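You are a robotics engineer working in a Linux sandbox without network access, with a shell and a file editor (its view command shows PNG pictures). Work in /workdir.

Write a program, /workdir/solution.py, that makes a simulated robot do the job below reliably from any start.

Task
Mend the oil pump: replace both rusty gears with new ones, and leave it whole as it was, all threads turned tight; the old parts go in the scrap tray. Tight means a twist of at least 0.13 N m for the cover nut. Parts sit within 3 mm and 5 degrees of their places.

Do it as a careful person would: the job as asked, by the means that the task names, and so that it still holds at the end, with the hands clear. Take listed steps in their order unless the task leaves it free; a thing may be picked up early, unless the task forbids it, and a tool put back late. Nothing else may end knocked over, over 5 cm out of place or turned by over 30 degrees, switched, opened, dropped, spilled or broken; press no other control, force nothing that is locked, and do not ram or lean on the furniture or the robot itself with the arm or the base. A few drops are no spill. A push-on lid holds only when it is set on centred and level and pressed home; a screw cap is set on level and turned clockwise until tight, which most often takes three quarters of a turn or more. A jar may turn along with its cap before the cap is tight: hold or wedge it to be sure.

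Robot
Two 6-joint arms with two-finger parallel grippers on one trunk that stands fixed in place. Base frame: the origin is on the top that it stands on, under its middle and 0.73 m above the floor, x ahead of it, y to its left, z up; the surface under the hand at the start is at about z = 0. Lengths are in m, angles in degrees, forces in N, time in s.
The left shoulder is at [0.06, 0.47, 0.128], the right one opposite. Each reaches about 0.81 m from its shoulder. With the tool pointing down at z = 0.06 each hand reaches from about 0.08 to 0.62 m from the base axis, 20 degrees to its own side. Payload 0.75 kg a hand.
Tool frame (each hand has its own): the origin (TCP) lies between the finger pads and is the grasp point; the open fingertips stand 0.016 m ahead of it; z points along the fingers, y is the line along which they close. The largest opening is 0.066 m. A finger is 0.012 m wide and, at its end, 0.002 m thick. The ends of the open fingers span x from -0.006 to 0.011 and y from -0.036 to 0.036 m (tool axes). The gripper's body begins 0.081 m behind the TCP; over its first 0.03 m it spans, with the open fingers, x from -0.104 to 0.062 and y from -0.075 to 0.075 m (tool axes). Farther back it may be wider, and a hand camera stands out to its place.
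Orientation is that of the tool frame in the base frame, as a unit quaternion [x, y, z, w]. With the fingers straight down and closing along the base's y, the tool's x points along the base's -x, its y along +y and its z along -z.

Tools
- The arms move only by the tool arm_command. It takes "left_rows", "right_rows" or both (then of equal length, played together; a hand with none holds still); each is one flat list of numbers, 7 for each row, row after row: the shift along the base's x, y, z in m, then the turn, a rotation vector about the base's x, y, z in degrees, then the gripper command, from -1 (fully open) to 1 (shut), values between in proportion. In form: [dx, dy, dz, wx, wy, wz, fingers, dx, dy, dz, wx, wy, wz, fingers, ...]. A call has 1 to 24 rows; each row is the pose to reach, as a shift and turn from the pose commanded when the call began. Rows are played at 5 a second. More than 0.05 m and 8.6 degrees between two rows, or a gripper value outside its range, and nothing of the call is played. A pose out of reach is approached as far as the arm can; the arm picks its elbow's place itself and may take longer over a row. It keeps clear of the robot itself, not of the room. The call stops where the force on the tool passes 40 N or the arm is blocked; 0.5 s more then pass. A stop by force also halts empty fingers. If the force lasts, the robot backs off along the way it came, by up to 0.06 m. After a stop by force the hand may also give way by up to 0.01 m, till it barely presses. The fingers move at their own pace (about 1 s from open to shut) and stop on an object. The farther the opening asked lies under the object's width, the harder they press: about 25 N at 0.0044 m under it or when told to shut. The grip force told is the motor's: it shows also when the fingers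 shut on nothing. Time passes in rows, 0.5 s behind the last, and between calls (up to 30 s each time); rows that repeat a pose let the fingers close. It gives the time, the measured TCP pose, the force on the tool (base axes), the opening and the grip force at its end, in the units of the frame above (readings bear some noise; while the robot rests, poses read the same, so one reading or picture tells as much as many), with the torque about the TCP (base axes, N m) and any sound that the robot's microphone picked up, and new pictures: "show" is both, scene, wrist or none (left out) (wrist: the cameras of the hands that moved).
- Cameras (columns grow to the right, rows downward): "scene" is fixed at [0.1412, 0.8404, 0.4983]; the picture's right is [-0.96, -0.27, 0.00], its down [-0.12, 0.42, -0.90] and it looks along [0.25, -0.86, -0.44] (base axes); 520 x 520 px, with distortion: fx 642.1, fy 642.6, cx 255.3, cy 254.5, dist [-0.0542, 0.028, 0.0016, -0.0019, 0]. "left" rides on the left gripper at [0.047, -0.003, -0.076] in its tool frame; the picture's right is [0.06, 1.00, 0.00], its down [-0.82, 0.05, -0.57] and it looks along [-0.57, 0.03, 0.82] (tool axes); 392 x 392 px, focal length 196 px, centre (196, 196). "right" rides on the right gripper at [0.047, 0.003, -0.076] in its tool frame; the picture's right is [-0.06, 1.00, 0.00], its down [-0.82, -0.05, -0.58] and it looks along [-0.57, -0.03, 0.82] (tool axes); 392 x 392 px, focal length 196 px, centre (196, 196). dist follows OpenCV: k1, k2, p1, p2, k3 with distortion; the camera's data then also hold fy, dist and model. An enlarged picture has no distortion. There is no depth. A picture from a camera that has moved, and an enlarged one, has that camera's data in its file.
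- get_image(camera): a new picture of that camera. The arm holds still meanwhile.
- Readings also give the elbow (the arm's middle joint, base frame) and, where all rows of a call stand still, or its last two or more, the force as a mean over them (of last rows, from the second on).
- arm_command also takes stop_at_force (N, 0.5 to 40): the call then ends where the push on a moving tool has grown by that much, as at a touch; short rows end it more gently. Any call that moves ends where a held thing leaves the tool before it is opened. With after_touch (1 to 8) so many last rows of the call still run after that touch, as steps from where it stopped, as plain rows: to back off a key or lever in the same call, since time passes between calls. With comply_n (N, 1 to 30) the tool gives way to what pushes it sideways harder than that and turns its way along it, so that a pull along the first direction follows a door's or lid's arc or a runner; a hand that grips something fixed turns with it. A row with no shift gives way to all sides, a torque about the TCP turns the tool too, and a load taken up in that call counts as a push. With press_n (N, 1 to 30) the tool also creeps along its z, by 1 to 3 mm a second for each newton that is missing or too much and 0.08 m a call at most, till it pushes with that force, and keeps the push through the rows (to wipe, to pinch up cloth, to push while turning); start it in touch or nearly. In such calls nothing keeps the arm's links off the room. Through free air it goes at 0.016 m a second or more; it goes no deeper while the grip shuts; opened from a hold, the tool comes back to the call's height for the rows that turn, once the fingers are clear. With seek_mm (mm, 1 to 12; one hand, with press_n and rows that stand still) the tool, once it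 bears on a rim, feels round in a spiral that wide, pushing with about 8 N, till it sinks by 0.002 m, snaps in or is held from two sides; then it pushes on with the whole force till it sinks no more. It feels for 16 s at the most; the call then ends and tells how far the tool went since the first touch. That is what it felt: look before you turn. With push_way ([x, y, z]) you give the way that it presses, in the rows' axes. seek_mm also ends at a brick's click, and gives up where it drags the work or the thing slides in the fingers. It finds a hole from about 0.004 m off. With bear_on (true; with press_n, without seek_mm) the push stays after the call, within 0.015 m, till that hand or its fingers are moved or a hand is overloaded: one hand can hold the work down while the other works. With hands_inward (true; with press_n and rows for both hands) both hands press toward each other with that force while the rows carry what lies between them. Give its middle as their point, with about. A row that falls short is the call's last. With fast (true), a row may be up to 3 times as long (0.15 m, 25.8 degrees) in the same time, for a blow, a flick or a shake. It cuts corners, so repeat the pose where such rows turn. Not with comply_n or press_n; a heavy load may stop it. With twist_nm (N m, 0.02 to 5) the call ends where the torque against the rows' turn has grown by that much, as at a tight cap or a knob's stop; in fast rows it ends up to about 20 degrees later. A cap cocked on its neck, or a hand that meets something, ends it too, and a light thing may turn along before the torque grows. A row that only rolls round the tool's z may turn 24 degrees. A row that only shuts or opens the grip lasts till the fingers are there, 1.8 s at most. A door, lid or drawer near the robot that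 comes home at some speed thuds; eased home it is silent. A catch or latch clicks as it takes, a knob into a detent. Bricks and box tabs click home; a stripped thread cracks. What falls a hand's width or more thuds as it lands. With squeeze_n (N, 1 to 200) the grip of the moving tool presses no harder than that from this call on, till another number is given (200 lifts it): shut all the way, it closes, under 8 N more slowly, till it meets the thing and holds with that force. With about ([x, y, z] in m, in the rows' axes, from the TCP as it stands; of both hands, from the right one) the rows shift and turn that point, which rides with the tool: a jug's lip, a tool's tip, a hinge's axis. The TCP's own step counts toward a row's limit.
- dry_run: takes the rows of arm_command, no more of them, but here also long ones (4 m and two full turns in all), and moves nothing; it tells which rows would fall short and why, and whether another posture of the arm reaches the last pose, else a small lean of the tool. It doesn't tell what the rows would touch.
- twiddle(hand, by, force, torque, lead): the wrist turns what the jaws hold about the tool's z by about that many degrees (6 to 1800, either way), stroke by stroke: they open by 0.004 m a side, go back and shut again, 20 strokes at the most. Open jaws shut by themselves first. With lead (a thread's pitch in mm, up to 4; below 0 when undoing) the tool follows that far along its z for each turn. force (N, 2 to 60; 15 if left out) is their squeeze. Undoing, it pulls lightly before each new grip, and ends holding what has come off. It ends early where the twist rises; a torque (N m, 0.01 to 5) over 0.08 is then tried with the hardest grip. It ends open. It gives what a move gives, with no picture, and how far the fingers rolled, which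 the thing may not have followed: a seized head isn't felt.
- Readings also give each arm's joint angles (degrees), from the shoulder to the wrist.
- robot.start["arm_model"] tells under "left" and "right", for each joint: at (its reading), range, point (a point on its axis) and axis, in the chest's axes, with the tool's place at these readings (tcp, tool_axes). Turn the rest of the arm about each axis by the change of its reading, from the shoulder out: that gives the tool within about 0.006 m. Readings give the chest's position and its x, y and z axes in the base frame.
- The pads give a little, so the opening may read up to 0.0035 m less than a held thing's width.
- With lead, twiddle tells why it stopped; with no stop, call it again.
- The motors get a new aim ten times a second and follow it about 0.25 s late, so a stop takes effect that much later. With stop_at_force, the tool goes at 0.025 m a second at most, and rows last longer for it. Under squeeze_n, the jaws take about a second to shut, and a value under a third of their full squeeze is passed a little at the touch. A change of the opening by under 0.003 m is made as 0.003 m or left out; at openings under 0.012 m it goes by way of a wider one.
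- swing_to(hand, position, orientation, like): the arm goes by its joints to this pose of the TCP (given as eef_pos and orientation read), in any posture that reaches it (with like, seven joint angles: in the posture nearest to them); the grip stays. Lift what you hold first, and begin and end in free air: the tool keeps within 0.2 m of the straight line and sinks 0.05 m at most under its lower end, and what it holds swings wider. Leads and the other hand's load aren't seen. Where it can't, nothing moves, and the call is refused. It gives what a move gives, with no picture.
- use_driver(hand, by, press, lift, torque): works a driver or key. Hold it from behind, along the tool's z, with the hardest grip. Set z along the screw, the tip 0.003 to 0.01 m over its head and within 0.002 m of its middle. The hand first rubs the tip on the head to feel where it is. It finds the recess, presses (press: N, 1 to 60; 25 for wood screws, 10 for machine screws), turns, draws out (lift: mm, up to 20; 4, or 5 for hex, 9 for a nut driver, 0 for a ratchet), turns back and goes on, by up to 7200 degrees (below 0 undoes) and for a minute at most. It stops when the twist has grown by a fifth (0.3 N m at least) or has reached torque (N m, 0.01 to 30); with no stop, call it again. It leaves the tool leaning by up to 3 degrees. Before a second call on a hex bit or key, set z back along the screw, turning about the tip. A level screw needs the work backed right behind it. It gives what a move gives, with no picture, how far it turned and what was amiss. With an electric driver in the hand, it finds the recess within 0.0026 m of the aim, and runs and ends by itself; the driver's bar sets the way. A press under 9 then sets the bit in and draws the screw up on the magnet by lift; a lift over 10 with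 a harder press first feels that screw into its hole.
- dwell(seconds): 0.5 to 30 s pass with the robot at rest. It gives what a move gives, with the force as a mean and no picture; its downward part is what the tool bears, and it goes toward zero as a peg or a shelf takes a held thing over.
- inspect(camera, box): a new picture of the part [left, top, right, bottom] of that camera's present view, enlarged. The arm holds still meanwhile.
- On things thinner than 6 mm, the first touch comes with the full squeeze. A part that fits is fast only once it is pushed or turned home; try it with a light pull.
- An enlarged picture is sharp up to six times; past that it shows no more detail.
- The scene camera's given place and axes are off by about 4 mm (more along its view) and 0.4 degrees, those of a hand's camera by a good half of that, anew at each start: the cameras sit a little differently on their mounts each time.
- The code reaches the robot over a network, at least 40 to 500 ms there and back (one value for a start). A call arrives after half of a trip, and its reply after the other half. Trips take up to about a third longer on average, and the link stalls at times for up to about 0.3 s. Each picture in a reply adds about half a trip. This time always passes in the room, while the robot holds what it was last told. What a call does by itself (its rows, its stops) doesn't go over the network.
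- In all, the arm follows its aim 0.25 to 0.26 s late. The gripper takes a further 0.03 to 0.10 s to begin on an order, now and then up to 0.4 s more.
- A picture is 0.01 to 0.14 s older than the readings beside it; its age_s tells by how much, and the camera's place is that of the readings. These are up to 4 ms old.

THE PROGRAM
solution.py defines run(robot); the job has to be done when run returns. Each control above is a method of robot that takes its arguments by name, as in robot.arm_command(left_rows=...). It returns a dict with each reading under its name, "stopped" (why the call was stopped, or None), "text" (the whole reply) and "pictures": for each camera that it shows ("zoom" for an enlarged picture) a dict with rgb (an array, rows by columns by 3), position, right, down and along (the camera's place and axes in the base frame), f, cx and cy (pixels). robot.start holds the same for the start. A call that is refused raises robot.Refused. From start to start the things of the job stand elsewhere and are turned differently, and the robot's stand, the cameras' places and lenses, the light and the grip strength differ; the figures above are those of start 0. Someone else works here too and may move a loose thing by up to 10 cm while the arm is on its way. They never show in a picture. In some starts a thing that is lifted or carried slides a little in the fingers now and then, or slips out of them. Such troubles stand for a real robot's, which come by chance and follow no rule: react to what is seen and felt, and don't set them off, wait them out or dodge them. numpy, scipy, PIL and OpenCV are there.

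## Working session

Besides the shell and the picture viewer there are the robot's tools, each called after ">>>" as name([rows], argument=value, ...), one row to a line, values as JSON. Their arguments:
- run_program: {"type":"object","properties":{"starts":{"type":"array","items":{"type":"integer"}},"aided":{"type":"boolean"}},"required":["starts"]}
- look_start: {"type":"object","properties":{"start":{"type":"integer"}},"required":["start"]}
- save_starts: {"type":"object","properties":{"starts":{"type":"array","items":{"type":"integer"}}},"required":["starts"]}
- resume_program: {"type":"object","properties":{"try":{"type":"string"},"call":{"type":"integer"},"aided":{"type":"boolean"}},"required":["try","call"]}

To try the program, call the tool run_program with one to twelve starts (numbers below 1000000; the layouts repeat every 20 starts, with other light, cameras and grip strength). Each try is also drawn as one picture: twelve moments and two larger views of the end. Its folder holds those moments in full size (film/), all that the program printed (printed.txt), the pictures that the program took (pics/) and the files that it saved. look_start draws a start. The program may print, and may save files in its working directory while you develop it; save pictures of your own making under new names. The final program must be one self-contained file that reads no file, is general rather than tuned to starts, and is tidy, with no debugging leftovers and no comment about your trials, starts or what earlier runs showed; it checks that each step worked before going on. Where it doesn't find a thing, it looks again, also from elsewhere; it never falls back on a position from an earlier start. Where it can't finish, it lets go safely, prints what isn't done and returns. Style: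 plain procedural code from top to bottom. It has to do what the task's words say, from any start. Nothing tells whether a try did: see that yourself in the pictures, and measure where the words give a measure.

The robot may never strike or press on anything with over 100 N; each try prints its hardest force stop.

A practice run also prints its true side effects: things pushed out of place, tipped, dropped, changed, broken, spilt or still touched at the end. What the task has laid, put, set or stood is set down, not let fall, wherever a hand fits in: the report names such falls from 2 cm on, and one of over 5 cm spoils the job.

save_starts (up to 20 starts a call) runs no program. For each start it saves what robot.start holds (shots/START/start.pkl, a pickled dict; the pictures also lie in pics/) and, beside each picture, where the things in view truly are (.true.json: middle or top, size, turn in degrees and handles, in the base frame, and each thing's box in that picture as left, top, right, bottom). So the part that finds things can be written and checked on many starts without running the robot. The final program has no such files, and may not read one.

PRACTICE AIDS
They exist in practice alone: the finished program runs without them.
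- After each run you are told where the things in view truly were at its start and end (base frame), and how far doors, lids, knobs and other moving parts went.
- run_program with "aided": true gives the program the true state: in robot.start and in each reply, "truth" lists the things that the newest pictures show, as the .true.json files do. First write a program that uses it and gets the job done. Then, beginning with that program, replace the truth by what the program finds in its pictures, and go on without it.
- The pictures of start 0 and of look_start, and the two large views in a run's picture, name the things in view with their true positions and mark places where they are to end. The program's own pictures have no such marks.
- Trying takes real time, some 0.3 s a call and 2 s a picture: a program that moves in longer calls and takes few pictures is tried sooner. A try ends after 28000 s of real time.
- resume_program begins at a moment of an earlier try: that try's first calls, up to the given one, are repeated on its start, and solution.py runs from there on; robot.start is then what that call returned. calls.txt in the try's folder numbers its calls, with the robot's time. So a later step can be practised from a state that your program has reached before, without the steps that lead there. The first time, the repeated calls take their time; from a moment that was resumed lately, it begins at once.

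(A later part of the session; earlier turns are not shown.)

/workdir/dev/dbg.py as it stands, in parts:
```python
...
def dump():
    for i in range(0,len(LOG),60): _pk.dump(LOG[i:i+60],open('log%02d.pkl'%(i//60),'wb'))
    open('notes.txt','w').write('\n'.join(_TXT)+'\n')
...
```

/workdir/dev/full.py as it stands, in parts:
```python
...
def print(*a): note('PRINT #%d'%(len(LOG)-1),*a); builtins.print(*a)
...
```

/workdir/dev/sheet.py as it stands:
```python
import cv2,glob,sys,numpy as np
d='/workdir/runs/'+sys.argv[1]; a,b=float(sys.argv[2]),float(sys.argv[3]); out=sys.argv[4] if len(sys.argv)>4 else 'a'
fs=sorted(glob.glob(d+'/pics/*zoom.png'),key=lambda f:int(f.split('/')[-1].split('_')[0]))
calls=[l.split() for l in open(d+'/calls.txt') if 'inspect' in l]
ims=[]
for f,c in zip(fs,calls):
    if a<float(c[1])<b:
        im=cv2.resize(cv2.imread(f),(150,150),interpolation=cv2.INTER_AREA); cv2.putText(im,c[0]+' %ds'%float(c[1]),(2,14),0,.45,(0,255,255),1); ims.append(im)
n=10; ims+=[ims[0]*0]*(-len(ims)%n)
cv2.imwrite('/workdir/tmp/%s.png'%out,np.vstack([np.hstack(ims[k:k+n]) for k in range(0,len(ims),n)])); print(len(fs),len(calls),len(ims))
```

View /workdir/runs/026_start161/film.png

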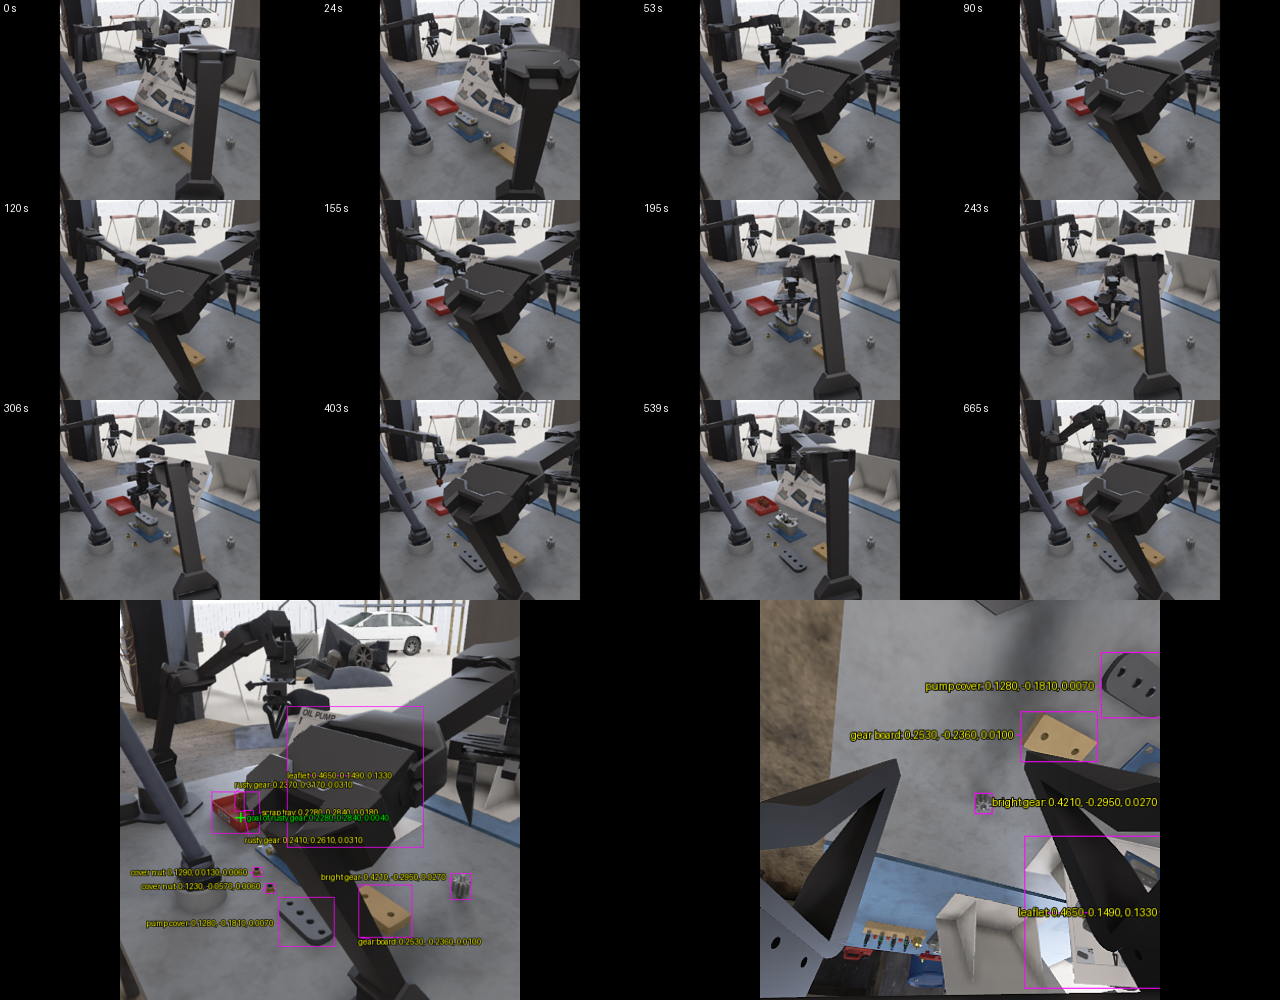

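```bash
cd /workdir && cat src/50_arm.py src/40_fit.py
```

```text
# ---------------------------------------------------------------- the arms
# What an arm believes is a vector of errors: its base (6), its joints' zeros (6), the
# bending of its shoulder (1), and what is left over at the place where it now is (6).

SHOULDER = np.eye(6)[1]
STRIDE = 0.005
LEFT_OVER = spread(0.001, 0.2)
FIRST_DOUBT = np.diag(np.r_[0.012, 0.012, 0.003, 0.5, 0.5, 3.0,
                            1.0, 1.0, 1.5, 2.5, 2.5, 2.5, 1.0, np.sqrt(np.diag(LEFT_OVER))] ** 2)


def make_arm(robot, name):
    model = robot.start["arm_model"][name]
    chest = np.array(robot.start["chest position"])
    axes = np.array(model["axis"])[TURNING_JOINTS]
    arm = SimpleNamespace(
        robot=robot, name=name, base=np.eye(4),
        zero=np.array(model["at"])[TURNING_JOINTS], limits=np.array(model["range"])[TURNING_JOINTS],
        pivots=np.array(model["point"])[TURNING_JOINTS] + chest,
        axes=axes / norm(axes, axis=1)[:, None],
        home=from_axes(model["tcp"] + chest, model["tool_axes"]),
        errors=np.zeros(19), doubt=FIRST_DOUBT.copy(), droop=np.zeros(6),
        width=robot.start[name + "_grip_width"], grip=-1.0, load=None, hold=None)
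    arm.joints = arm.zero.copy()
    arm.told_mount = inv(arm.home) @ view_of(robot.start["pictures"][name]).told
    arm.mount = arm.told_mount
    arm.command = aim(arm, arm.joints)
    return arm


def chain(arm, joints):
    """Tool pose, and a point and the direction of each joint's axis, in the base frame."""
    pose, pivots, axes = np.eye(4), [], []
    for pivot, axis, angle in zip(arm.pivots, arm.axes, joints - arm.zero):
        pivots.append(pose[:3, :3] @ pivot + pose[:3, 3])
        axes.append(pose[:3, :3] @ axis)
        link = frame(turn=axis * angle)
        link[:3, 3] = pivot - link[:3, :3] @ pivot
        pose = pose @ link
    return pose @ arm.home, np.array(pivots), np.array(axes)


def joints_at(arm, goal, guess):
    """Joint angles near guess that give a pose in the base frame, or None."""
    joints = np.array(guess, float)
    for _ in range(25):
        pose, pivots, axes = chain(arm, joints)
        slopes = np.vstack([np.cross(axes, pose[:3, 3] - pivots).T * RAD, axes.T])
        step = np.linalg.lstsq(slopes, gap(goal, pose), rcond=1e-8)[0]
        joints += step * min(1, 25 / (np.abs(step).max() + 1e-12))
        if np.abs(step).max() < 0.01:
            return joints
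    return None


def overhang(arm, joints):
    """How far elbow and wrist stand out from the shoulder, as weighed by gravity."""
    pivots = chain(arm, joints)[1]
    out = np.cross(pivots[2:5] - pivots[1], (0, 0, -1)) @ chain(arm, joints)[2][1]
    return 0.3 * out[0] + out[2]


def bent(arm, joints):
    """What the links' angles differ from the motors' angles by."""
    return arm.errors[6:12] + SHOULDER * (2 + arm.errors[12]) * (overhang(arm, joints) - 0.45)


def footing(arm):
    return frame(arm.errors[:3], arm.errors[3:6]) @ arm.base


def tool_pose(arm, joints=None):
    """Where the tool truly is, in the pump's frame."""
    joints = arm.joints if joints is None else joints
    pose = footing(arm) @ chain(arm, joints + bent(arm, joints))[0]
    return nudged(pose, arm.errors[13:16], arm.errors[16:])


def readings_for(arm, goal, guess=None):
    """The joint readings at which the tool truly has a pose, or None."""
    goal = inv(footing(arm)) @ nudged(goal, -arm.errors[13:16], -arm.errors[16:])
    if guess is None:
        out = goal[:2, 3] - arm.pivots[0, :2]
        bearing = np.arctan2(out[1], out[0]) / RAD
        heading = np.arctan2(goal[1, 1], goal[0, 1]) / RAD - 90
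        way = arm.axes[0, 2]
        guess = [way * bearing, 10, 90, 0, 80, way * wrapped(bearing - heading)]
    links = joints_at(arm, goal, guess)
    return None if links is None else links - bent(arm, links)


def reach(arm, goal, guess=None):
    joints = readings_for(arm, goal, guess)
    if joints is None:
        raise Stuck(f"the {arm.name} arm cannot reach a place where it is needed")
    return joints


def take_reading(arm, pose, guess):
    """Follow the arm to a pose that its motors tell, forgetting what held only at the old place."""
    joints = joints_at(arm, pose, guess)
    joints = np.array(guess) if joints is None else joints
    change = gap(pose, chain(arm, arm.joints)[0])
    keep = np.exp(-norm(change[:3]) / 0.15 - norm(change[3:]) / 200)
    arm.errors[13:] *= keep
    arm.doubt[13:] *= keep
    arm.doubt[:, 13:] *= keep
    arm.doubt[13:, 13:] += LEFT_OVER * (1 - keep ** 2 + 0.02)
    arm.joints = joints


def act(arm, control, **arguments):
    """Call a control of the robot and take in the arm's readings."""
    reply = getattr(arm.robot, control)(**arguments)
    pose = frame(reply[arm.name + "_eef_pos"])
    pose[:3, :3] = Rotation.from_quat(reply[arm.name + "_orientation"]).as_matrix()
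    take_reading(arm, pose, np.array(reply[arm.name + "_joint angles"])[TURNING_JOINTS])
    arm.width = reply[arm.name + "_grip_width"]
    return reply


def error_slopes(arm):
    """How the hand moves, as a twist about the pump's origin, with each of the arm's errors."""
    _, pivots, axes = chain(arm, arm.joints + bent(arm, arm.joints))
    pivots, axes = apply(footing(arm), pivots), axes @ footing(arm)[:3, :3].T
    by_joint = np.vstack([np.cross(pivots, axes).T * RAD, axes.T])
    by_place = np.eye(6)
    by_place[:3, 3:] = np.cross(tool_pose(arm)[:3, 3], np.eye(3)).T * RAD
    return np.c_[np.eye(6), by_joint, by_joint[:, 1] * (overhang(arm, arm.joints) - 0.45), by_place]


def aim(arm, joints, way=0):
    """The command that holds the joints against gravity, and against friction if they go that way."""
    sag = np.array([0, -2.5 * overhang(arm, joints), -0.35, 0, 0, 0]) + arm.droop
    return raised(chain(arm, joints + sag + way * FRICTION)[0], arm.load.kind.sag if arm.load else 0)


def play(arm, poses, **options):
    """Send commanded poses (base frame) as rows and keep track of the last one."""
    for first in range(0, len(poses), 24):
        part = poses[first:first + 24]
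        rows = [float(v) for pose in part for v in (*gap(pose, arm.command), arm.grip)]
        reply = act(arm, "arm_command", **{arm.name + "_rows": rows}, **options)
        if reply["stopped"] or "out of reach" in reply["text"]:
            arm.command = chain(arm, arm.joints)[0]
            break
        arm.command = part[-1]
    if arm.load:
        arm.load.pose = tool_pose(arm) @ arm.hold
        if reply["stopped"]:
            act(arm, "dwell", seconds=1.0)
        if arm.width < arm.load.kind.width - 0.004:
            raise Lost(f"the {arm.load.kind.name} slipped out of the fingers")
    return reply


def follow(arm, path, least=1.0, **options):
    """Lead the joints along a path and let them rest; learn from those that went at least so far."""
    anchor, way, gone, poses = arm.joints.copy(), np.zeros(6), np.zeros(6), []
    for joints in path:
        step = np.where(np.abs(joints - anchor) > 0.04, joints - anchor, 0)
        gone = np.where(step * way < 0, 0, gone) + np.abs(step)
        way = np.where(step == 0, way, np.sign(step))
        anchor += step
        poses.append(aim(arm, joints, way))
    reply = play(arm, poses + [poses[-1], aim(arm, path[-1])], **options)
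    if not reply["stopped"]:
        arm.droop += 0.3 * np.clip(path[-1] - arm.joints, -0.8, 0.8) * (gone > least)
    return reply


def straight_path(arm, here, goal, speed):
    """Joint readings that take the tool along a straight line, starting and ending gently."""
    start, end = reach(arm, here), reach(arm, goal)
    turn = max(norm(gap(goal, here)[3:]), abs(end[5] - start[5] - end[0] + start[0]))
    count = int(np.ceil(max(norm(goal[:3, 3] - here[:3, 3]) / (0.2 * speed), turn / 6.5) * 1.2)) + 1
    pace = np.minimum(np.minimum(np.arange(count) + 1, count - np.arange(count) - 0.5), 2.5)
    path = []
    for share in np.cumsum(pace) / pace.sum():
        between = start + share * (end - start)
        pose = tool_pose(arm, between)
        pose[:3, 3] = here[:3, 3] + share * (goal[:3, 3] - here[:3, 3])
        joints = readings_for(arm, pose, between)
        path.append(between if joints is None else joints)
    return path


def move(arm, goal, speed=0.15, **options):
    return follow(arm, straight_path(arm, tool_pose(arm), goal, speed), **options)


def settle(arm, goal, spot, within, height):
    """Bring a spot of the tool to where goal has it, by the joints that move most finely."""
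    def miss_of(goal, pose):
        return np.r_[apply(goal, spot) - apply(pose, spot), gap(goal, pose)[3:]]

    for _ in range(8):
        here = tool_pose(arm)
        miss = miss_of(goal, here)
        if norm(miss[:2]) > 0.003 or abs(miss[2]) > 0.005 or norm(miss[3:5]) > 1.5:
            if move(arm, goal, speed=0.05, least=0.2)["stopped"]:
                return False
            continue
        wrong = np.array([norm(miss[:2]) > within] * 2 + [abs(miss[2]) > height, abs(miss[5]) > 1])
        if not wrong.any():
            return True
        wrong[:2] = True
        outward = 4 if abs(wrapped(arm.joints[3], 180)) < 45 else 2
        joints, axes = np.array([0, outward, 1, 5])[wrong], np.array([0, 1, 2, 5])[wrong]
        slopes = np.array([miss_of(tool_pose(arm, arm.joints + 0.1 * np.eye(6)[joint]), here)[axes] * 10
                           for joint in joints]).T
        target = arm.joints.copy()
        target[joints] += np.clip(np.linalg.solve(slopes, miss[axes]), -1.5, 1.5)
        follow(arm, [target], least=0.04)
    return False


def lower(arm, goal, push=0.011):
    """Go down to goal, or till the hand lags by push; gives how far above goal it comes to rest.

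    Wherever it may meet something the shoulder moves alone, so that the fingers do not swing aside.
    """
    def above(joints):
        return tool_pose(arm, joints)[2, 3] - goal[2, 3]

    height = wanted = before = above(arm.joints)
    softness = min(1, (height - above(arm.joints + SHOULDER)) / (0.5 * RAD))
    stride, push = STRIDE * softness, push * softness ** 1.5
    while height > -0.006 and height - wanted < (push if height > 0.0015 else 0.003 * softness):
        wanted, joints = min(wanted, height) - stride, arm.joints
        if before - height > 0.7 * stride and height > stride:
            joints = reach(arm, raised(tool_pose(arm), -stride), joints)
        dip = (above(joints) - wanted) / (above(joints) - above(joints + SHOULDER))
        follow(arm, [joints + dip * SHOULDER], least=np.inf)
        before, height = height, above(arm.joints)
    return height


def wiggle(arm):
    """Stir the hand a little, to free a part that is caught in its guides."""
    stirred = [nudged(arm.command, (*shift, 0), (0, 0, 2 * (-1) ** k)) for k, shift in enumerate(ngon(0, 0, 0.0015, 6))]
    play(arm, [*np.repeat(stirred, 2, axis=0), arm.command])


def open_to(arm, width):
    """Ask for an opening; the next rows carry it out."""
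    arm.grip = float(np.clip(1 - 2 * width / OPEN, -1, 1))


def set_fingers(arm, width, **options):
    open_to(arm, width)
    return play(arm, [arm.command], **options)


def rest(arm):
    """Stop pressing on whatever the hand touches."""
    return play(arm, [aim(arm, arm.joints)])


def wrist(arm):
    """How far the hand is rolled clockwise, as seen from above, from the middle of its range."""
    return arm.joints[5] * arm.axes[0, 2]


def roll(arm, start, angle, step=23.0, rise=0.0, **options):
    """Set the fingers at a commanded pose, then turn about their axis, anticlockwise as seen from above."""
    count = max(1, int(np.ceil(abs(angle) / step)))
    poses = [start @ frame(turn=(0, 0, -angle * k / count)) for k in range(count + 1)]
    return play(arm, poses + [raised(poses[-1], rise)] * bool(rise), **options)

# ---------------------------------------------------------------- fitting models to pictures

def view_of(picture):
    image = cv2.GaussianBlur(picture["rgb"].astype(np.float32), (0, 0), 0.6)
    return SimpleNamespace(
        image=image, clear=np.pad(np.ones((len(image) - 4,) * 2, np.uint8), 2), tensors={},
        told=from_axes(picture["position"], [picture["right"], picture["down"], picture["along"]]),
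        focal=float(picture["f"]), centre=np.float32([picture["cx"], picture["cy"]]) - 0.5)


def project(view, points):
    return points[..., :2] / np.maximum(points[..., 2:], 1e-3) * view.focal + view.centre


def sample(image, pixels):
    pixels = pixels.astype(np.float32)
    return cv2.remap(image, pixels[..., 0], pixels[..., 1], cv2.INTER_LINEAR,
                     borderMode=cv2.BORDER_REPLICATE)


def in_picture(view, pixels):
    return ((pixels > 2) & (pixels < len(view.image) - 3)).all(-1)


def blueness(image):
    return (image[..., 2] - image[..., 0]) / (image[..., 2] + image[..., 0] + 20)


def edge_pixels(view, edges, pose):
    """Pixels and unit normals of edge samples; pose is that of their frame in the camera's."""
    points = apply(pose, edges[:, :3])
    pixels = project(view, points)
    along = project(view, points + 1e-4 * edges[:, 3:6] @ pose[:3, :3].T) - pixels
    along /= norm(along, axis=1)[:, None] + 1e-12
    return pixels, np.c_[along[:, 1], -along[:, 0]]


def edges_nearby(view, edges, pose, span):
    """For each sample its normal, and the place and weight of picture edges along it."""
    pixels, normals = edge_pixels(view, edges, pose)
    steps = np.arange(-span - 1, span + 1.01, 0.5)
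    grid = pixels[:, None] + steps[None, :, None] * normals[:, None]
    sideways = (normals[:, ::-1] * [-1, 1])[:, None]
    profile = sum(sample(view.image, grid + k * sideways) for k in (-1.5, -0.5, 0.5, 1.5)) / 4
    change = profile[:, 2:] - profile[:, :-2]
    light = change.mean(2)
    colour = norm(change - light[..., None], axis=2)
    plain = np.hypot(light, 1.5 * colour) / (profile[:, 1:-1].mean(2) + 25)
    blue = blueness(profile)
    strength = np.where(edges[:, 6:] == BLUE, 2 * np.abs(blue[:, 2:] - blue[:, :-2]), plain)
    before, here, after = strength[:, :-2], strength[:, 1:-1], strength[:, 2:]
    peaks = np.where((here > before) & (here >= after) & (here > 0.02), here, 0)
    places = steps[2:-2] + 0.25 * (before - after) / np.minimum(before - 2 * here + after, -1e-9)
    best = np.argsort(-peaks, axis=1)[:, :5]
    places = np.take_along_axis(np.where(peaks > 0, places, 0), best, 1)
    peaks = np.take_along_axis(peaks, best, 1)
    weights = peaks ** 2 / (peaks ** 2 + 0.06 ** 2) * np.sqrt(peaks / (peaks[:, :1] + 1e-9))
    return normals, (normals * pixels).sum(1)[:, None] + places, weights


def visible(view, model, pose, solids):
    """The model's edge samples that the picture can show; solids are in the camera's frame."""
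    edges = model(inv(pose)[:3, 3])
    points = apply(pose, edges[:, :3])
    shown = in_picture(view, project(view, points)) & (points[:, 2] > 0.02)
    return edges[shown & ~hidden(points, np.zeros(3), solids)]


def agreement(view, edges, pose):
    """By how much the picture has more edges on the samples than just beside them, from 0 to 1."""
    normals, places, weights = edges_nearby(view, edges, pose, 6)
    misses = places - (normals * project(view, apply(pose, edges[:, :3]))).sum(1)[:, None]
    totals = [(weights * np.exp(-0.5 * (misses - aside) ** 2)).sum(1) for aside in (0, 2.6, -2.6)]
    on, *beside = [(total / (total + 0.15)).mean() for total in totals]
    return (on - np.mean(beside)) / (1 - np.mean(beside))


def fit_model(view, model, expected, doubt, solids=(), start=None, widths=(3, 2, 1.4, 1, 0.7)):
    """Pose of a model in the camera's frame, from its edges and an expected pose.

    Gives the pose, its covariance about the model's own axes and how well the picture agrees.
    """
    pose = expected if start is None else start
    trust = inv(doubt)
    for width in widths:
        edges = visible(view, model, pose, solids)
        if len(edges) < 35:
            return expected, doubt, 0.0
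        normals, places, weights = edges_nearby(view, edges, pose, int(3 * width + 1))
        for _ in range(3):
            points = apply(pose, edges[:, :3])
            misses = places - (normals * project(view, points)).sum(1)[:, None]
            votes = weights * np.exp(-0.5 * (misses / width) ** 2)
            total = votes.sum(1)
            miss = (votes * misses).sum(1) / (total + 1e-12)
            found = total / (total + 0.15)
            slope = np.c_[normals, -(normals * points[:, :2]).sum(1) / points[:, 2]]
            slope = slope * view.focal / points[:, 2:] @ pose[:3, :3]
            slope = np.c_[slope, np.cross(edges[:, :3], slope) * RAD]
            weighted = slope.T * found / max(1.0, 0.5 * width ** 2)
            covariance = inv(weighted @ slope + trust)
            step = covariance @ (weighted @ miss - trust @ twist_of(inv(expected) @ pose))
            pose = pose @ frame(step[:3], step[3:])
    return pose, covariance, agreement(view, edges, pose)


def edge_tensor(view, blur):
    """Squared gradients (xx, xy, yy) of light and colour, fit for scoring edge directions."""
    if blur not in view.tensors:
        image = np.log(cv2.GaussianBlur(view.image, (0, 0), blur) + 25)
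        light = image.mean(2, keepdims=True)
        image = np.dstack([light, 1.5 * (image - light)])
        dx, dy = (cv2.Sobel(image, cv2.CV_32F, *order) * blur / 8 for order in ((1, 0), (0, 1)))
        tensor = np.dstack([(dx * dx).sum(2), (dx * dy).sum(2), (dy * dy).sum(2)])
        tensor /= tensor[..., :1] + tensor[..., 2:] + 0.025 ** 2
        view.tensors[blur] = tensor * view.clear[..., None]
    return view.tensors[blur]


def best_match(view, model, poses, shifts, solids=(), blur=1.3, most=150):
    """The pose, among poses each moved by shifts (camera axes), that lies best on the edges."""
    tensor = edge_tensor(view, blur)
    best, best_score = poses[0], 0.0
    for pose in poses:
        edges = model(inv(pose)[:3, 3])
        edges = edges[~hidden(apply(pose, edges[:, :3]), np.zeros(3), solids)]
        if len(edges) < 12:
            continue
        edges = edges[np.linspace(0, len(edges) - 1, min(most, len(edges))).astype(int)]
        x, y = edge_pixels(view, edges, pose)[1].T
        across = np.c_[x * x - y * y, 4 * x * y, y * y - x * x].astype(np.float32)
        points = apply(pose, edges[:, :3]).astype(np.float32)[None] + shifts.astype(np.float32)[:, None]
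        scores = sample(tensor, project(view, points)).reshape(len(shifts), -1) @ across.ravel() / len(edges)
        if scores.max() > best_score:
            best, best_score = nudged(pose, shifts[scores.argmax()]), scores.max()
    return best, best_score


def lattice(spans, step):
    """Points of a grid about the origin that reaches spans along x, y and z."""
    axes = [np.arange(-int(span / step + 1e-6), int(span / step + 1e-6) + 1) * step for span in spans]
    return np.stack(np.meshgrid(*axes), -1).reshape(-1, 3)
```

```bash
cd /workdir && python3 dev/sheet.py 026_start161 425 670 && cat dev/lib.py dev/rp.py dev/dbg.py dev/full.py dev/inject.py dev/prob.py
```

```text
111 111 40
import glob,pickle,sys
exec(''.join(open(f).read() for f in sorted(glob.glob('/workdir/src/*.py'))))
sys.path.insert(0,'/workdir/dev')
from mont import mont,plot
np.set_printoptions(precision=2,suppress=True,linewidth=200)
def mm(t): return (np.asarray(t)*([1000]*3+[1]*3)[:len(t)]).round(2)
def load(run): return [l for f in sorted(glob.glob(f'/workdir/runs/{run}/log*.pkl')) for l in pickle.load(open(f,'rb'))]
def things(r,name): return [t for t in r['truth'] if t['name']==name]
def reading(r,h):
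    p=frame(r[h+'_eef_pos']); p[:3,:3]=Rotation.from_quat(r[h+'_orientation']).as_matrix(); return p
def replay_views(run,expfile,n=None):
    """run the experiment offline on its log and collect the views"""
    g=dict(globals()); src=''.join(open(f).read() for f in sorted(glob.glob('/workdir/src/*.py')))+''.join(open('/workdir/dev/'+f).read() for f in ['dbg.py']+expfile)
    exec(src,g); g['RESUME']=(run,n or 10**6); views={}
    old=g['look']
    def look(arm,*a,**k):
        v=old(arm,*a,**k); v.arm=arm; v.mount=arm.mount; v.truth=g['LOG'][-1][2].get('truth'); views[len(g['LOG'])-1]=v; return v
    g['look']=look
    try: g['experiment'](g['Spy'](SimpleNamespace(start=None,Refused=KeyError)))
    except AttributeError as e: print('end',e)
    return views,g
def topdown(view,pose,z,half,res,cx=0,cy=0):
    n=int(2*half/res); xs=(np.arange(n)+.5)*res-half; X,Y=np.meshgrid(xs+cx,-xs+cy)
    return sample(view.image,project(view,apply(pose,np.dstack([X,Y,np.full_like(X,z)]))))
def draw(view,edges,pose,scale=2,col=(0,255,0),im=None):
    if im is None: im=cv2.resize(np.clip(view.image[...,::-1],0,255).astype(np.uint8),None,fx=scale,fy=scale,interpolation=cv2.INTER_CUBIC)
    for p in (project(view,apply(pose,edges[:,:3]))+.5)*scale-.5: cv2.circle(im,(int(round(p[0])),int(round(p[1]))),1,col,-1)
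    return im
def bundle(items,make,params,free=None,widths=(3,2,1.4,1,.7,.7),prior=1.0):
    """items: (view, expected pose in camera, doubt, solids); make(params)(eye)-> edges (unfiltered), mask"""
    params=dict(params); free=free or list(params); p0=dict(params); poses=[it[1] for it in items]; K=len(free)
    for width in widths:
        H=np.eye(K)/prior**2; b=np.array([(p0[k]-params[k])/prior**2 for k in free]); fs=[]
        for n,(v,exp,doubt,solids) in enumerate(items):
            def model(eye): e,m=make(params)(eye); return e[m]
            poses[n],cov,f=fit_model(v,model,exp,doubt,solids,poses[n],(width,)); fs.append(round(f,2)); pose=poses[n]; eye=inv(pose)[:3,3]
            e,m=make(params)(eye); pts=apply(pose,e[:,:3]); m=m&in_picture(v,project(v,pts))&~hidden(pts,np.zeros(3),solids); e=e[m]
            nr,pl,w=edges_nearby(v,e,pose,int(3*width+1)); f=lambda e,p:(nr*project(v,apply(p,e[:,:3]))).sum(1)
            r0=f(e,pose); ms=pl-r0[:,None]; vo=w*np.exp(-.5*(ms/width)**2); t=vo.sum(1); miss=(vo*ms).sum(1)/(t+1e-12); W=t/(t+.15)
            A=np.array([(f(make({**params,k:params[k]+.01})(eye)[0][m],pose)-r0)/.01 for k in free]).T
            st=np.array([1e-5]*3+[.01]*3); B=np.array([(f(e,pose@frame(*(np.eye(6)[j]*st).reshape(2,3)))-r0)/st[j] for j in range(6)]).T
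            Hb=inv(B.T*W@B+inv(doubt)); C=A.T*W@B
            H+=A.T*W@A-C@Hb@C.T; b+=A.T*W@miss-C@Hb@(B.T*W@miss-inv(doubt)@twist_of(inv(exp)@pose))
        d=np.linalg.solve(H,b)
        for k,x in zip(free,d): params[k]+=x
    sd=np.sqrt(np.diag(inv(H)))
    print(' '.join(f'{k}={params[k]:.2f}({s:.2f})' for k,s in zip(free,sd)),fs)
    return params,poses
def true_pose(t,P,height):
    return inv(P)@flat(t['centre'][0],t['centre'][1],t['centre'][2]-height/2,t['yaw'])
def show(items,poses,make,params,cols=3,size=520,crop=True):
    ims=[]
    for (v,_,_,solids),pose in zip(items,poses):
        def model(eye): e,m=make(params)(eye); return e[m]
        e=visible(v,model,pose,solids); px=project(v,apply(pose,e[:,:3])); c=(px.min(0)+px.max(0))/2; h=(px.max(0)-px.min(0)).max()*.6; s=size/2/h
        im=cv2.warpAffine(np.clip(v.image[...,::-1]*1.3,0,255).astype(np.uint8),np.array([[s,0,size/2-s*c[0]],[0,s,size/2-s*c[1]]]),(size,size),flags=cv2.INTER_CUBIC)
        for p in (px-c)*s+size/2: cv2.circle(im,(int(round(p[0])),int(round(p[1]))),1,(0,255,0),-1)
        ims.append(im)
    cv2.imwrite('/workdir/tmp/a.png',mont(ims,cols))
# replay a logged run offline with its own code; save the views of a call range
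import sys,pickle,copy,types
run,a,b=sys.argv[1],int(sys.argv[2]),int(sys.argv[3])
G={'__name__':'x'}; exec(open('/workdir/runs/%s/solution.py'%run).read(),G)
L=G['_load'](run); G['RESUME']=(run,len(L)); out={}
class End(BaseException): pass
look=G['look']
def lk(arm,*x):
    v=look(arm,*x); n=len(G['LOG'])-1
    if n>b: raise End
    if n>=a:
        w=copy.copy(v); w.tensors={}; w.box=L[n][1]['box']; w.truth=L[n][2].get('truth'); w.P=G['_P']
        w.things=[(t.kind.name,t.pose.copy()) for t in G['SHOP'].things]; out[n]=w
    return v
G['look']=lk
try: G['experiment'](G['Spy'](types.SimpleNamespace(start=L[0][2],Refused=KeyError)))
except End: pass
pickle.dump(out,open('/workdir/tmp/v_%s.pkl'%run,'wb')); print(run,[(n,v.box[2]-v.box[0]) for n,v in out.items()])

# ================= development only
import pickle as _pk
np.set_printoptions(precision=2, suppress=True, linewidth=200)
LOG=[]; _TXT=[]; RESUME=None; SPY=None
def note(*a):
    _TXT.append(' '.join(str(x) for x in a))
def mm(t): return (np.asarray(t)*([1000]*3+[1]*3)[:len(t)]).round(2)
def _close(a,b):
    try: return all(a[k]==b[k] or np.allclose(a[k],b[k],atol=2e-3) for k in a) and set(a)==set(b)
    except Exception: return False
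class Spy:
    def __init__(s,robot):
        global SPY; SPY=s
        s.r=robot; s.start=robot.start; s.Refused=robot.Refused; s.t=0; s.old=[]; s.warned=False
        if RESUME:
            s.old=_load(RESUME[0])[:RESUME[1]+1]; s.start=s.old[0][2]
        LOG.append(('start',{},s.start))
    def __getattr__(s,name):
        def f(**kw):
            if len(LOG)<len(s.old):
                n0,kw0,r=s.old[len(LOG)]
                if n0!=name: raise RuntimeError('replay differs at %d: %s vs %s'%(len(LOG),name,n0))
                if not s.warned and not _close(kw,kw0): s.warned=True; note('REPLAY ARGS DIFFER from',len(LOG)); print('replay args differ from',len(LOG))
                kw=kw0
                if len(LOG)==len(s.old)-1: note('======= LIVE')
            else: r=getattr(s.r,name)(**kw)
            LOG.append((name,kw,r)); s.t=r.get('time_s',s.t)
            if r.get('stopped'): note('#',len(LOG)-1,'STOPPED',r['stopped'])
            for l in r['text'].split('\n'):
                if ':' in l and (l.split(':')[0] in r) and ('_' in l.split(':')[0] or l.startswith(('chest','left joints','right joints'))): continue
                if name!='inspect' and l.strip() and 'stops so far' not in l: note('#',len(LOG)-1,name,l)
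            return r
        return f
def _load(run):
    import glob
    return [l for f in sorted(glob.glob('/workdir/runs/%s/log*.pkl'%run)) for l in _pk.load(open(f,'rb'))]
def dump():
    for i in range(0,len(LOG),60): _pk.dump(LOG[i:i+60],open('log%02d.pkl'%(i//60),'wb'))
    open('notes.txt','w').write('\n'.join(_TXT)+'\n')
def things(r,name): return [t for t in r['truth'] if t['name']==name]
_run=run
def run(robot):
    import traceback
    try: experiment(Spy(robot))
    except Exception: note(traceback.format_exc()); print(traceback.format_exc()[-600:])
    dump()
import time as _time
_P=None; _FOUND=[0]; SHOP=None; VIEWS={}
def _ps(p): return '(%.1f %.1f %.1f y%.1f t%.1f)'%(*(p[:3,3]*1000),yaw_of(p),tilt_of(p))
def _truth(thing):
    r=next((l[2] for l in LOG[::-1] if l[0]=='inspect'),{})
    if _P is None or 'truth' not in r: return ''
    name={'nut':'cover nut','cover':'pump cover','scrap tray':'scrap tray'}.get(thing.kind.name) or ('rusty gear' if getattr(thing,'rusty',0) else 'bright gear')
    c=apply(thing.pose,(0,0,thing.kind.height/2)); T=[(apply(inv(_P),t['centre'])-c,t) for t in things(r,name) if 'centre' in t]
    if not T: return 'TRUTH none'
    d,t=min(T,key=lambda x:norm(x[0])); return 'ERR %s y%.0f tilt %s'%((-d*1000).round(1),wrapped(yaw_of(thing.pose)-t['yaw']+yaw_of(_P),thing.kind.period),t.get('tilt'))
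def _wrap(name,after=None,before=None):
    f=globals()[name]
    def g(*a,**k):
        b=before(*a,**k) if before else None; t0=_time.process_time()
        r=f(*a,**k)
        if after:
            s=after(r,b,*a,**k); dt=_time.process_time()-t0
            if s is not None: note('#%d t%.0f'%(len(LOG)-1,SPY.t),name,s,'cpu %.1f'%dt if dt>1.5 else '')
        return r
    globals()[name]=g
def _fm(r,b,*a,**k): _FOUND[0]=round(float(r[2]),2)
def _lk(r,b,*a,**k): pass
def _os(r,b,*a):
    global SHOP; SHOP=r
def _hand(a): T=tool_pose(a); return '%s (%.1f %.1f %.1f) h%.0f lean%.0f q%s'%(a.name[0],*(T[:3,3]*1000),wrapped(heading_of(T)),180-tilt_of(T),a.joints.round().astype(int).tolist())
def _rd(a): r=next(l[2] for l in LOG[::-1] if a.name+'_moment' in l[2]); return 'w%.1f F%s M%s'%(a.width*1000,r[a.name+'_contact_force'],r[a.name+'_moment'])
_wrap('fit_model',_fm); _wrap('look',_lk); _wrap('open_shop',_os)
_wrap('calibrate_mount',lambda r,b,a,v:'%s %s %s'%(r,_FOUND[0],mm(a.mount[:3,3]-a.told_mount[:3,3])))
_wrap('sight_pump',lambda r,b,s,a,v:'%s %s moved %s'%(r,_FOUND[0],mm(gap(tool_pose(a),b)).round(1)),lambda s,a,v:tool_pose(a))
_wrap('recognise',lambda r,b,s,a,t,*x:'%s %s %s %s %s'%(t.kind.name,r,_FOUND[0],_ps(t.pose),_truth(t)))
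_wrap('measure_hold',lambda r,b,a:'%s %s change %s %s %s'%(r,_FOUND[0],mm(gap(a.hold,b)).round(1),_ps(a.load.pose),_truth(a.load)),lambda a:a.hold)
_wrap('detect',lambda r,b,v,k,*t:' '.join('%s %.2f %s'%(k.name,q,_ps(p)) for q,p in r) or None)
_wrap('choose_grip',lambda r,b,s,t,p:'%s slant %.0f'%(r[0].name,slant_of(t.pose@inv(r[1]))))
_wrap('fly',lambda r,b,s,a,g,*x:'%s miss %s calls %d'%(_hand(a),mm(gap(g,tool_pose(a))).round(1),len(LOG)-b),lambda *a:len(LOG))
_wrap('settle',lambda r,b,a,g,*x,**k:'%s calls %d miss %s'%(r,len(LOG)-b,mm(gap(g,tool_pose(a))).round(1)),lambda *a,**k:len(LOG))
_wrap('lower',lambda r,b,a,g,*x:'above %.1f calls %d miss %s %s'%(r*1000,len(LOG)-b,mm(gap(g,tool_pose(a))).round(1),_rd(a)),lambda *a:len(LOG))
_wrap('stroke',lambda r,b,a,n,ang,**k:'%.0f z%.1f %s %s'%(ang,n.pose[2,3]*1000,_hand(a),_rd(a)))
_wrap('take_hold',lambda r,b,*a:_hand(r)+' '+_rd(r))
_wrap('lift',lambda r,b,a,t:_hand(a)+' '+_rd(a))
_wrap('first_of',lambda r,b,s,t,x:t.kind.name+_ps(t.pose))
_wrap('hunt',lambda r,b,s,t:t.kind.name+_ps(t.pose)+_truth(t))

_wrap('attempt',lambda r,b,s,st,t,*x:'DONE',lambda s,st,t,*x:note('=====',len(LOG)-1,st.__name__,t.kind.name))
_gu=give_up
def give_up(shop):
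    import traceback; note('GIVE UP',traceback.format_exc()[-900:]); _gu(shop)
import builtins
def print(*a): note('PRINT #%d'%(len(LOG)-1),*a); builtins.print(*a)
def experiment(robot):
    global _P
    if 'truth' in robot.start:
        cv=things(robot.start,'pump cover')[0]; _P=flat(*cv['centre'][:2],0,cv['yaw'])
        note('TRUE',[(t['name'],mm(apply(inv(_P),t['centre'])).round().tolist()) for t in robot.start['truth'] if t['name'] in('bright gear','scrap tray')])
    _run(robot); print('t',SPY.t,'calls',len(LOG))

# drop injection (development only)
_lift=lift; _RNG=None; _SEEN=set(); _STEP=[0]
PROB={'nut':0.3,'cover':0.35,'gear':0.3}
_attempt=attempt
def attempt(*a): _STEP[0]+=1; return _attempt(*a)
def lift(arm,thing):
    global _RNG
    if _RNG is None: _RNG=np.random.default_rng(int(abs(LOG[0][2]['pictures']['scene']['rgb'].astype(np.int64).sum()))%100003)
    if _STEP[0] in _SEEN: return _lift(arm,thing)
    _SEEN.add(_STEP[0])
    if _RNG.random()>PROB[thing.kind.name]: return _lift(arm,thing)
    side=_RNG.random()<(0.6 if thing.kind is NUT else 0.35); h=_RNG.uniform(.025,.07); d=_RNG.uniform(.01,.07)
    if side:
        _lift(arm,thing); here=tool_pose(arm)
        way=(apply(footing(arm),arm.pivots[0])-here[:3,3]) if on_pump(thing.pose) else -here[:3,3]; way[2]=0
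        move(arm,nudged(here,way/norm(way)*d))
    else:
        here=tool_pose(arm); arm.load,arm.hold=thing,inv(here)@thing.pose
        move(arm,raised(here,min(h,cruising(here,thing,arm.hold)[2,3]-here[2,3])),speed=.06)
    note('#%d'%(len(LOG)-1),'INJECT',thing.kind.name,_ps(thing.pose))
    arm.load=None; set_fingers(arm,arm.width+.005); arm.load=thing
    set_fingers(arm,0)
    raise Lost('injected drop did not drop')
def _cf(r,b,s,a,t,p):
    return '%s %s from %s'%(t.kind.name,r,_ps(p))
_wrap('confirm',_cf)
_hunt=hunt
def hunt(shop,thing):
    try: return _hunt(shop,thing)
    finally:
        name={'nut':'cover nut','cover':'pump cover','scrap tray':'scrap tray'}.get(thing.kind.name) or ('rusty gear' if thing.rusty else 'bright gear')
        if _P is not None:
            r=SPY.get_image(camera='scene')
            note('#%d'%(len(LOG)-1),'WHERE',name,[(mm(apply(inv(_P),t['centre'])).round().tolist(),t.get('tilt')) for t in things(r,name) if 'centre' in t])
PROB={'nut':0.0,'cover':0.3,'gear':0.4}
```

View /workdir/tmp/a.png

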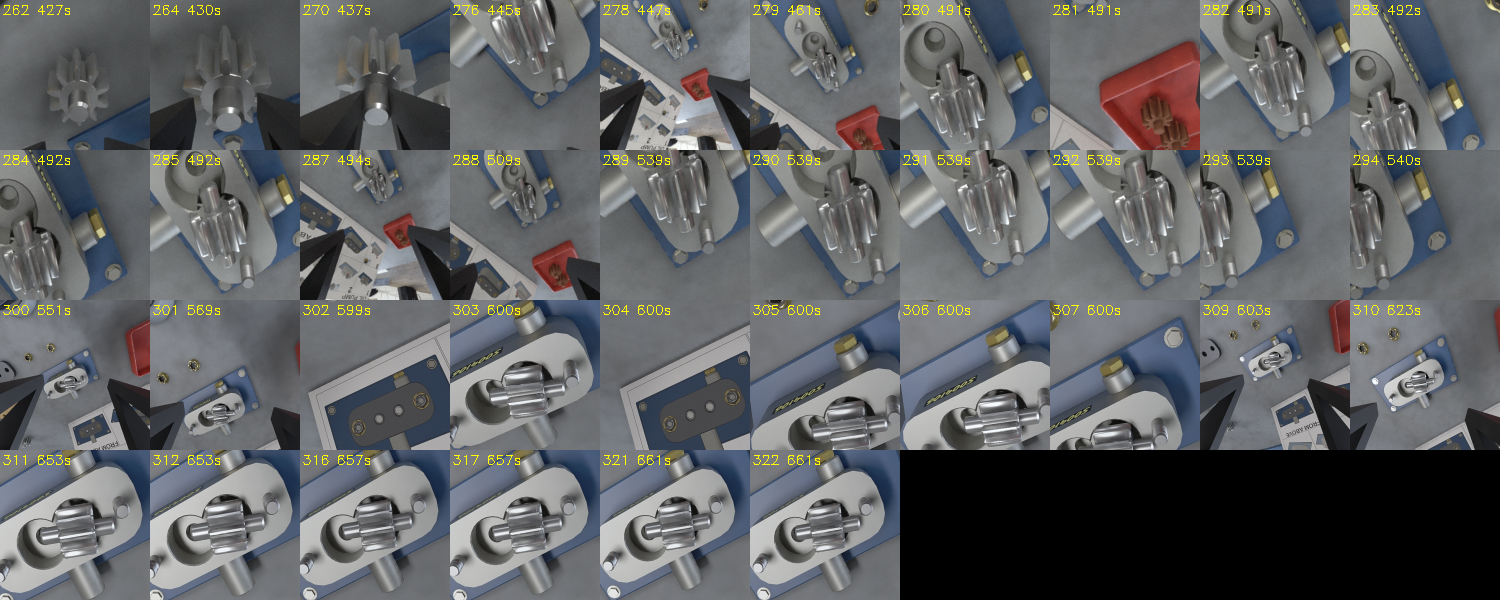

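```bash
cd /workdir && ls runs | tr '\n' ' '; ls runs/025_start150 runs/024_start120; nproc; free -g; df -h . | tail -1; ls dev tmp | tr '\n' ' '; grep -n "=====" runs/025_start150/notes.txt
```

```text
002_start3 003_start3 004_start14 004_start15 005_start0 005_start15 005_start18 005_start4 006_start3 007_start3 007_start8 008_start3 009_start3 010_start3 011_start3 011_start8 012_start3 013_start20 013_start21 013_start23 013_start24 013_start25 013_start26 013_start27 013_start28 013_start29 013_start30 013_start31 014_start13 014_start16 014_start3 014_start6 015_start40 015_start41 015_start42 015_start43 015_start44 015_start45 015_start47 015_start48 015_start51 015_start53 015_start56 015_start59 016_start19 016_start45 016_start53 016_start8 017_start60 017_start61 017_start63 017_start64 017_start66 017_start67 017_start69 017_start70 017_start71 017_start72 017_start79 018_start80 018_start81 018_start83 018_start85 018_start88 018_start89 018_start93 018_start94 018_start95 018_start96 018_start97 018_start98 019_start80 019_start83 019_start85 019_start89 019_start94 019_start95 019_start96 019_start97 020_start100 020_start101 020_start105 020_start108 020_start112 020_start113 020_start114 020_start115 020_start116 020_start117 020_start118 020_start119 021_start120 021_start121 021_start123 021_start124 021_start125 021_start126 021_start127 021_start128 021_start129 021_start130 021_start131 021_start133 022_start111 022_start120 022_start124 022_start125 022_start126 022_start131 023_start126 023_start132 023_start134 023_start135 023_start136 023_start137 023_start138 023_start139 023_start148 023_start151 024_start120 024_start132 024_start134 024_start143 024_start144 024_start145 024_start147 024_start149 024_start150 024_start153 025_start143 025_start150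 025_start154 025_start155 025_start156 025_start157 026_start160 026_start161 026_start163 026_start164 026_start165 026_start166 026_start167 026_start168 026_start169 026_start170 026_start171 026_start173 runs/024_start120:
calls.txt
film
film.png
log00.pkl
log01.pkl
log02.pkl
log03.pkl
log04.pkl
log05.pkl
log06.pkl
log07.pkl
log08.pkl
log09.pkl
log10.pkl
notes.txt
pics
printed.txt
solution.py

runs/025_start150:
calls.txt
film
film.png
log00.pkl
log01.pkl
log02.pkl
log03.pkl
log04.pkl
log05.pkl
log06.pkl
log07.pkl
log08.pkl
log09.pkl
log10.pkl
log11.pkl
log12.pkl
log13.pkl
log14.pkl
log15.pkl
notes.txt
pics
printed.txt
solution.py
2
               total        used        free      shared  buff/cache   available
Mem:               3           0           3           0           0           3
Swap:              0           0           0
/dev/vda        252G  8.9G   73G  11% /
dev: d1.py d2.py d3.py d4.py dbg.py e1.py e2.py e3.py e4.py e5.py e6.py e7.py e8.py e9.py ed.py f1.py f2.py f3.py f4.py f5.py final.sh fits.py full.py g1.py g10.py g11.py g12.py g2.py g3.py g4.py g5.py g6.py g7.py g8.py g9.py h1.py h2.py h3.py h4.py h5.py h6.py inject.py k1.py k2.py k3.py k4.py k5.py k6.py k7.py k8.py kin0.py l1.py lib.py lib0.py m1.py m2.py m3.py m4.py map.py mk.sh mont.py notes.py nuts2.py prob.py rp.py second.py setup.py sheet.py sum.py t1.py t2.py vis0.py  tmp: 023_start132_330.pkl a.png b.png fits_014_start13.pkl fits_014_start16.pkl fits_014_start3.pkl fits_014_start6.pkl fits_015_start41.pkl fits_015_start42.pkl fits_015_start43.pkl fits_015_start45.pkl fits_015_start53.pkl fits_015_start56.pkl g.png hunt80.pkl hunt81.pkl hunt83.pkl hunt85.pkl hunt89.pkl hunt94.pkl hunt95.pkl hunt96.pkl hunt97.pkl k1.txt kin.pkl layouts.pkl lying.pkl n.png n42.txt n45.txt n56.txt o1 o2 p.png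 roll.pkl rows.pkl scenes0.png scenes1.png v012.pkl v56.pkl v_018_start81.pkl v_018_start93.pkl v_023_start132.pkl w.txt z.txt 37:===== 40 put_aside nut
76:===== 122 put_aside nut
115:===== 192 put_aside cover
143:===== 227 scrap gear
162:===== 253 scrap gear
215:===== 328 fit_gear gear
506:===== 574 fit_gear gear
584:===== 676 fit_cover cover
616:===== 722 fit_nut nut
672:===== 807 fit_nut nut
```

```bash
cd /workdir && grep -l "layouts.pkl" dev/*.py; for f in $(grep -l "layouts.pkl" dev/*.py | head -3); do echo "--- $f"; cat $f; done; cat dev/setup.py dev/ed.py
```

```text
dev/l1.py
dev/m2.py
--- dev/l1.py
from lib import *
import json
L={}
for s in range(20):
    T={}
    for f in sorted(glob.glob(f'../shots/{s}/pics/*.true.json')):
        d=json.load(open(f)); d=d if isinstance(d,list) else d.get('things',d)
        for t in d:
            if 'centre' in t:
                T[(t['name'],tuple(np.round(t['centre'],2)))]=t
    T=list(T.values()); cv=[t for t in T if t['name']=='pump cover'][0]; P=flat(*cv['centre'][:2],0,cv['yaw'])
    L[s]=(P,T)
    f=lambda n:' '.join(f"({apply(inv(P),t['centre'])[0]*1000:.0f},{apply(inv(P),t['centre'])[1]*1000:.0f}|{wrapped(t['yaw']-cv['yaw']):.0f})" for t in T if t['name']==n)
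    print(s,mm(P[:2,3]).round(),cv['yaw'],'G',f('bright gear'),[mm(t['centre'][:2]).round().tolist() for t in T if t['name']=='bright gear'],'T',f('scrap tray'),'B',f('gear board'),'L',f('leaflet'),[t['size'] for t in T if t['name']=='leaflet'])
pickle.dump(L,open('../tmp/layouts.pkl','wb'))
print(T)
st=pickle.load(open('../shots/0/start.pkl','rb')); print(st['arm_model']['right'])
--- dev/m2.py
from lib import *
L=pickle.load(open('../tmp/layouts.pkl','rb')); ims=[]
for s in (4,6,9,18):
    st=pickle.load(open(f'../shots/{s}/start.pkl','rb')); p=dict(st['pictures']['scene'])
    K=np.array([[p['f'],0,p['cx']],[0,p['fy'],p['cy']],[0,0,1]]); p['rgb']=cv2.undistort(p['rgb'],K,np.array(p['dist'])); v=view_of(p)
    t=[t for t in L[s][1] if t['name']=='leaflet'][0]; F=flat(*t['centre'][:2],0,t['yaw'])@frame((0,-.0965,0),(60,0,0))
    im=topdown(v,inv(v.told)@F,0,.25,.001,0,.15); im=np.clip(im[...,::-1],0,255).astype(np.uint8).copy()
    cv2.rectangle(im,(40,94),(460,400),(0,255,0),1); ims.append(im)
cv2.imwrite('../tmp/a.png',mont(ims,2))
def setup(robot):
    st=robot.start
    cv=things(st,'pump cover')[0]; P=flat(*cv['centre'][:2],0,cv['yaw'])
    arms={h:make_arm(robot,h) for h in('left','right')}
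    for h,a in arms.items():
        a.base=inv(P); note(h,'mount',calibrate_mount(a,view_of(st['pictures'][h])),mm(a.mount[:3,3]-a.told_mount[:3,3]))
    return arms,P
def sub(f,a,b,n=1):
    f='/workdir/'+f; s=open(f).read(); assert s.count(a)>=1,(f,a); open(f,'w').write(s.replace(a,b) if n==0 else s.replace(a,b,n))
def block(f,start,end,new):
    f='/workdir/'+f; s=open(f).read(); i=s.index(start); j=s.index(end,i) if end else len(s); open(f,'w').write(s[:i]+new+s[j:])
B,S,M,F,A,K,P,W=['src/%s.py'%n for n in('10_base','20_shapes','30_models','40_fit','50_arm','60_look','70_plan','80_work')]
```

```bash
cd /workdir/dev && cat > shops.py <<'E'
# replay a logged run up to the first fit_gear; pickle a plain copy of the shop
import sys,pickle,copy,types
run=sys.argv[1]
G={'__name__':'x'}; exec(open('/workdir/runs/%s/solution.py'%run).read(),G)
L=G['_load'](run)[:420]; G['_load']=lambda r:L; G['RESUME']=(run,len(L))
class End(BaseException): pass
def fit_gear(*a): raise End
G['fit_gear']=fit_gear
try: G['experiment'](G['Spy'](types.SimpleNamespace(start=L[0][2],Refused=KeyError)))
except End: pass
s=G['SHOP']
out=dict(arms=[{k:v for k,v in vars(a).items() if k not in('robot','lens','load')} for a in s.arms],clutter=s.clutter,tall=s.tall,
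 things=[(t.kind.name,t.pose,t.rusty) for t in s.things])
pickle.dump(out,open('/workdir/tmp/shop_%s.pkl'%run,'wb')); print(run,'ok')
E
export OMP_NUM_THREADS=1; (echo 022_start111 022_start120 022_start124 022_start125 022_start126 023_start132 023_start134 023_start135 023_start136 023_start137 023_start138 023_start139 023_start148 024_start147 024_start153 025_start150 | tr ' ' '\n' | xargs -P2 -n1 timeout 500 python3 shops.py) 2>&1 | tail -30
```

```text
022_start120 ok
022_start111 ok
022_start124 ok
022_start125 ok
022_start126 ok
Trying again: the nut is not between the fingers.
023_start132 ok
Trying again: the gear slipped out of the fingers.
023_start134 ok
023_start135 ok
023_start136 ok
023_start137 ok
023_start138 ok
023_start139 ok
023_start148 ok
Trying again: the gear slipped out of the fingers.
Trying again: the gear slipped out of the fingers.
Trying again: the gear did not stay where it was set down.
024_start147 ok
Trying again: the gear slipped out of the fingers.
024_start153 ok
Trying again: the cover slipped out of the fingers.
Trying again: the gear slipped out of the fingers.
025_start150 ok
```

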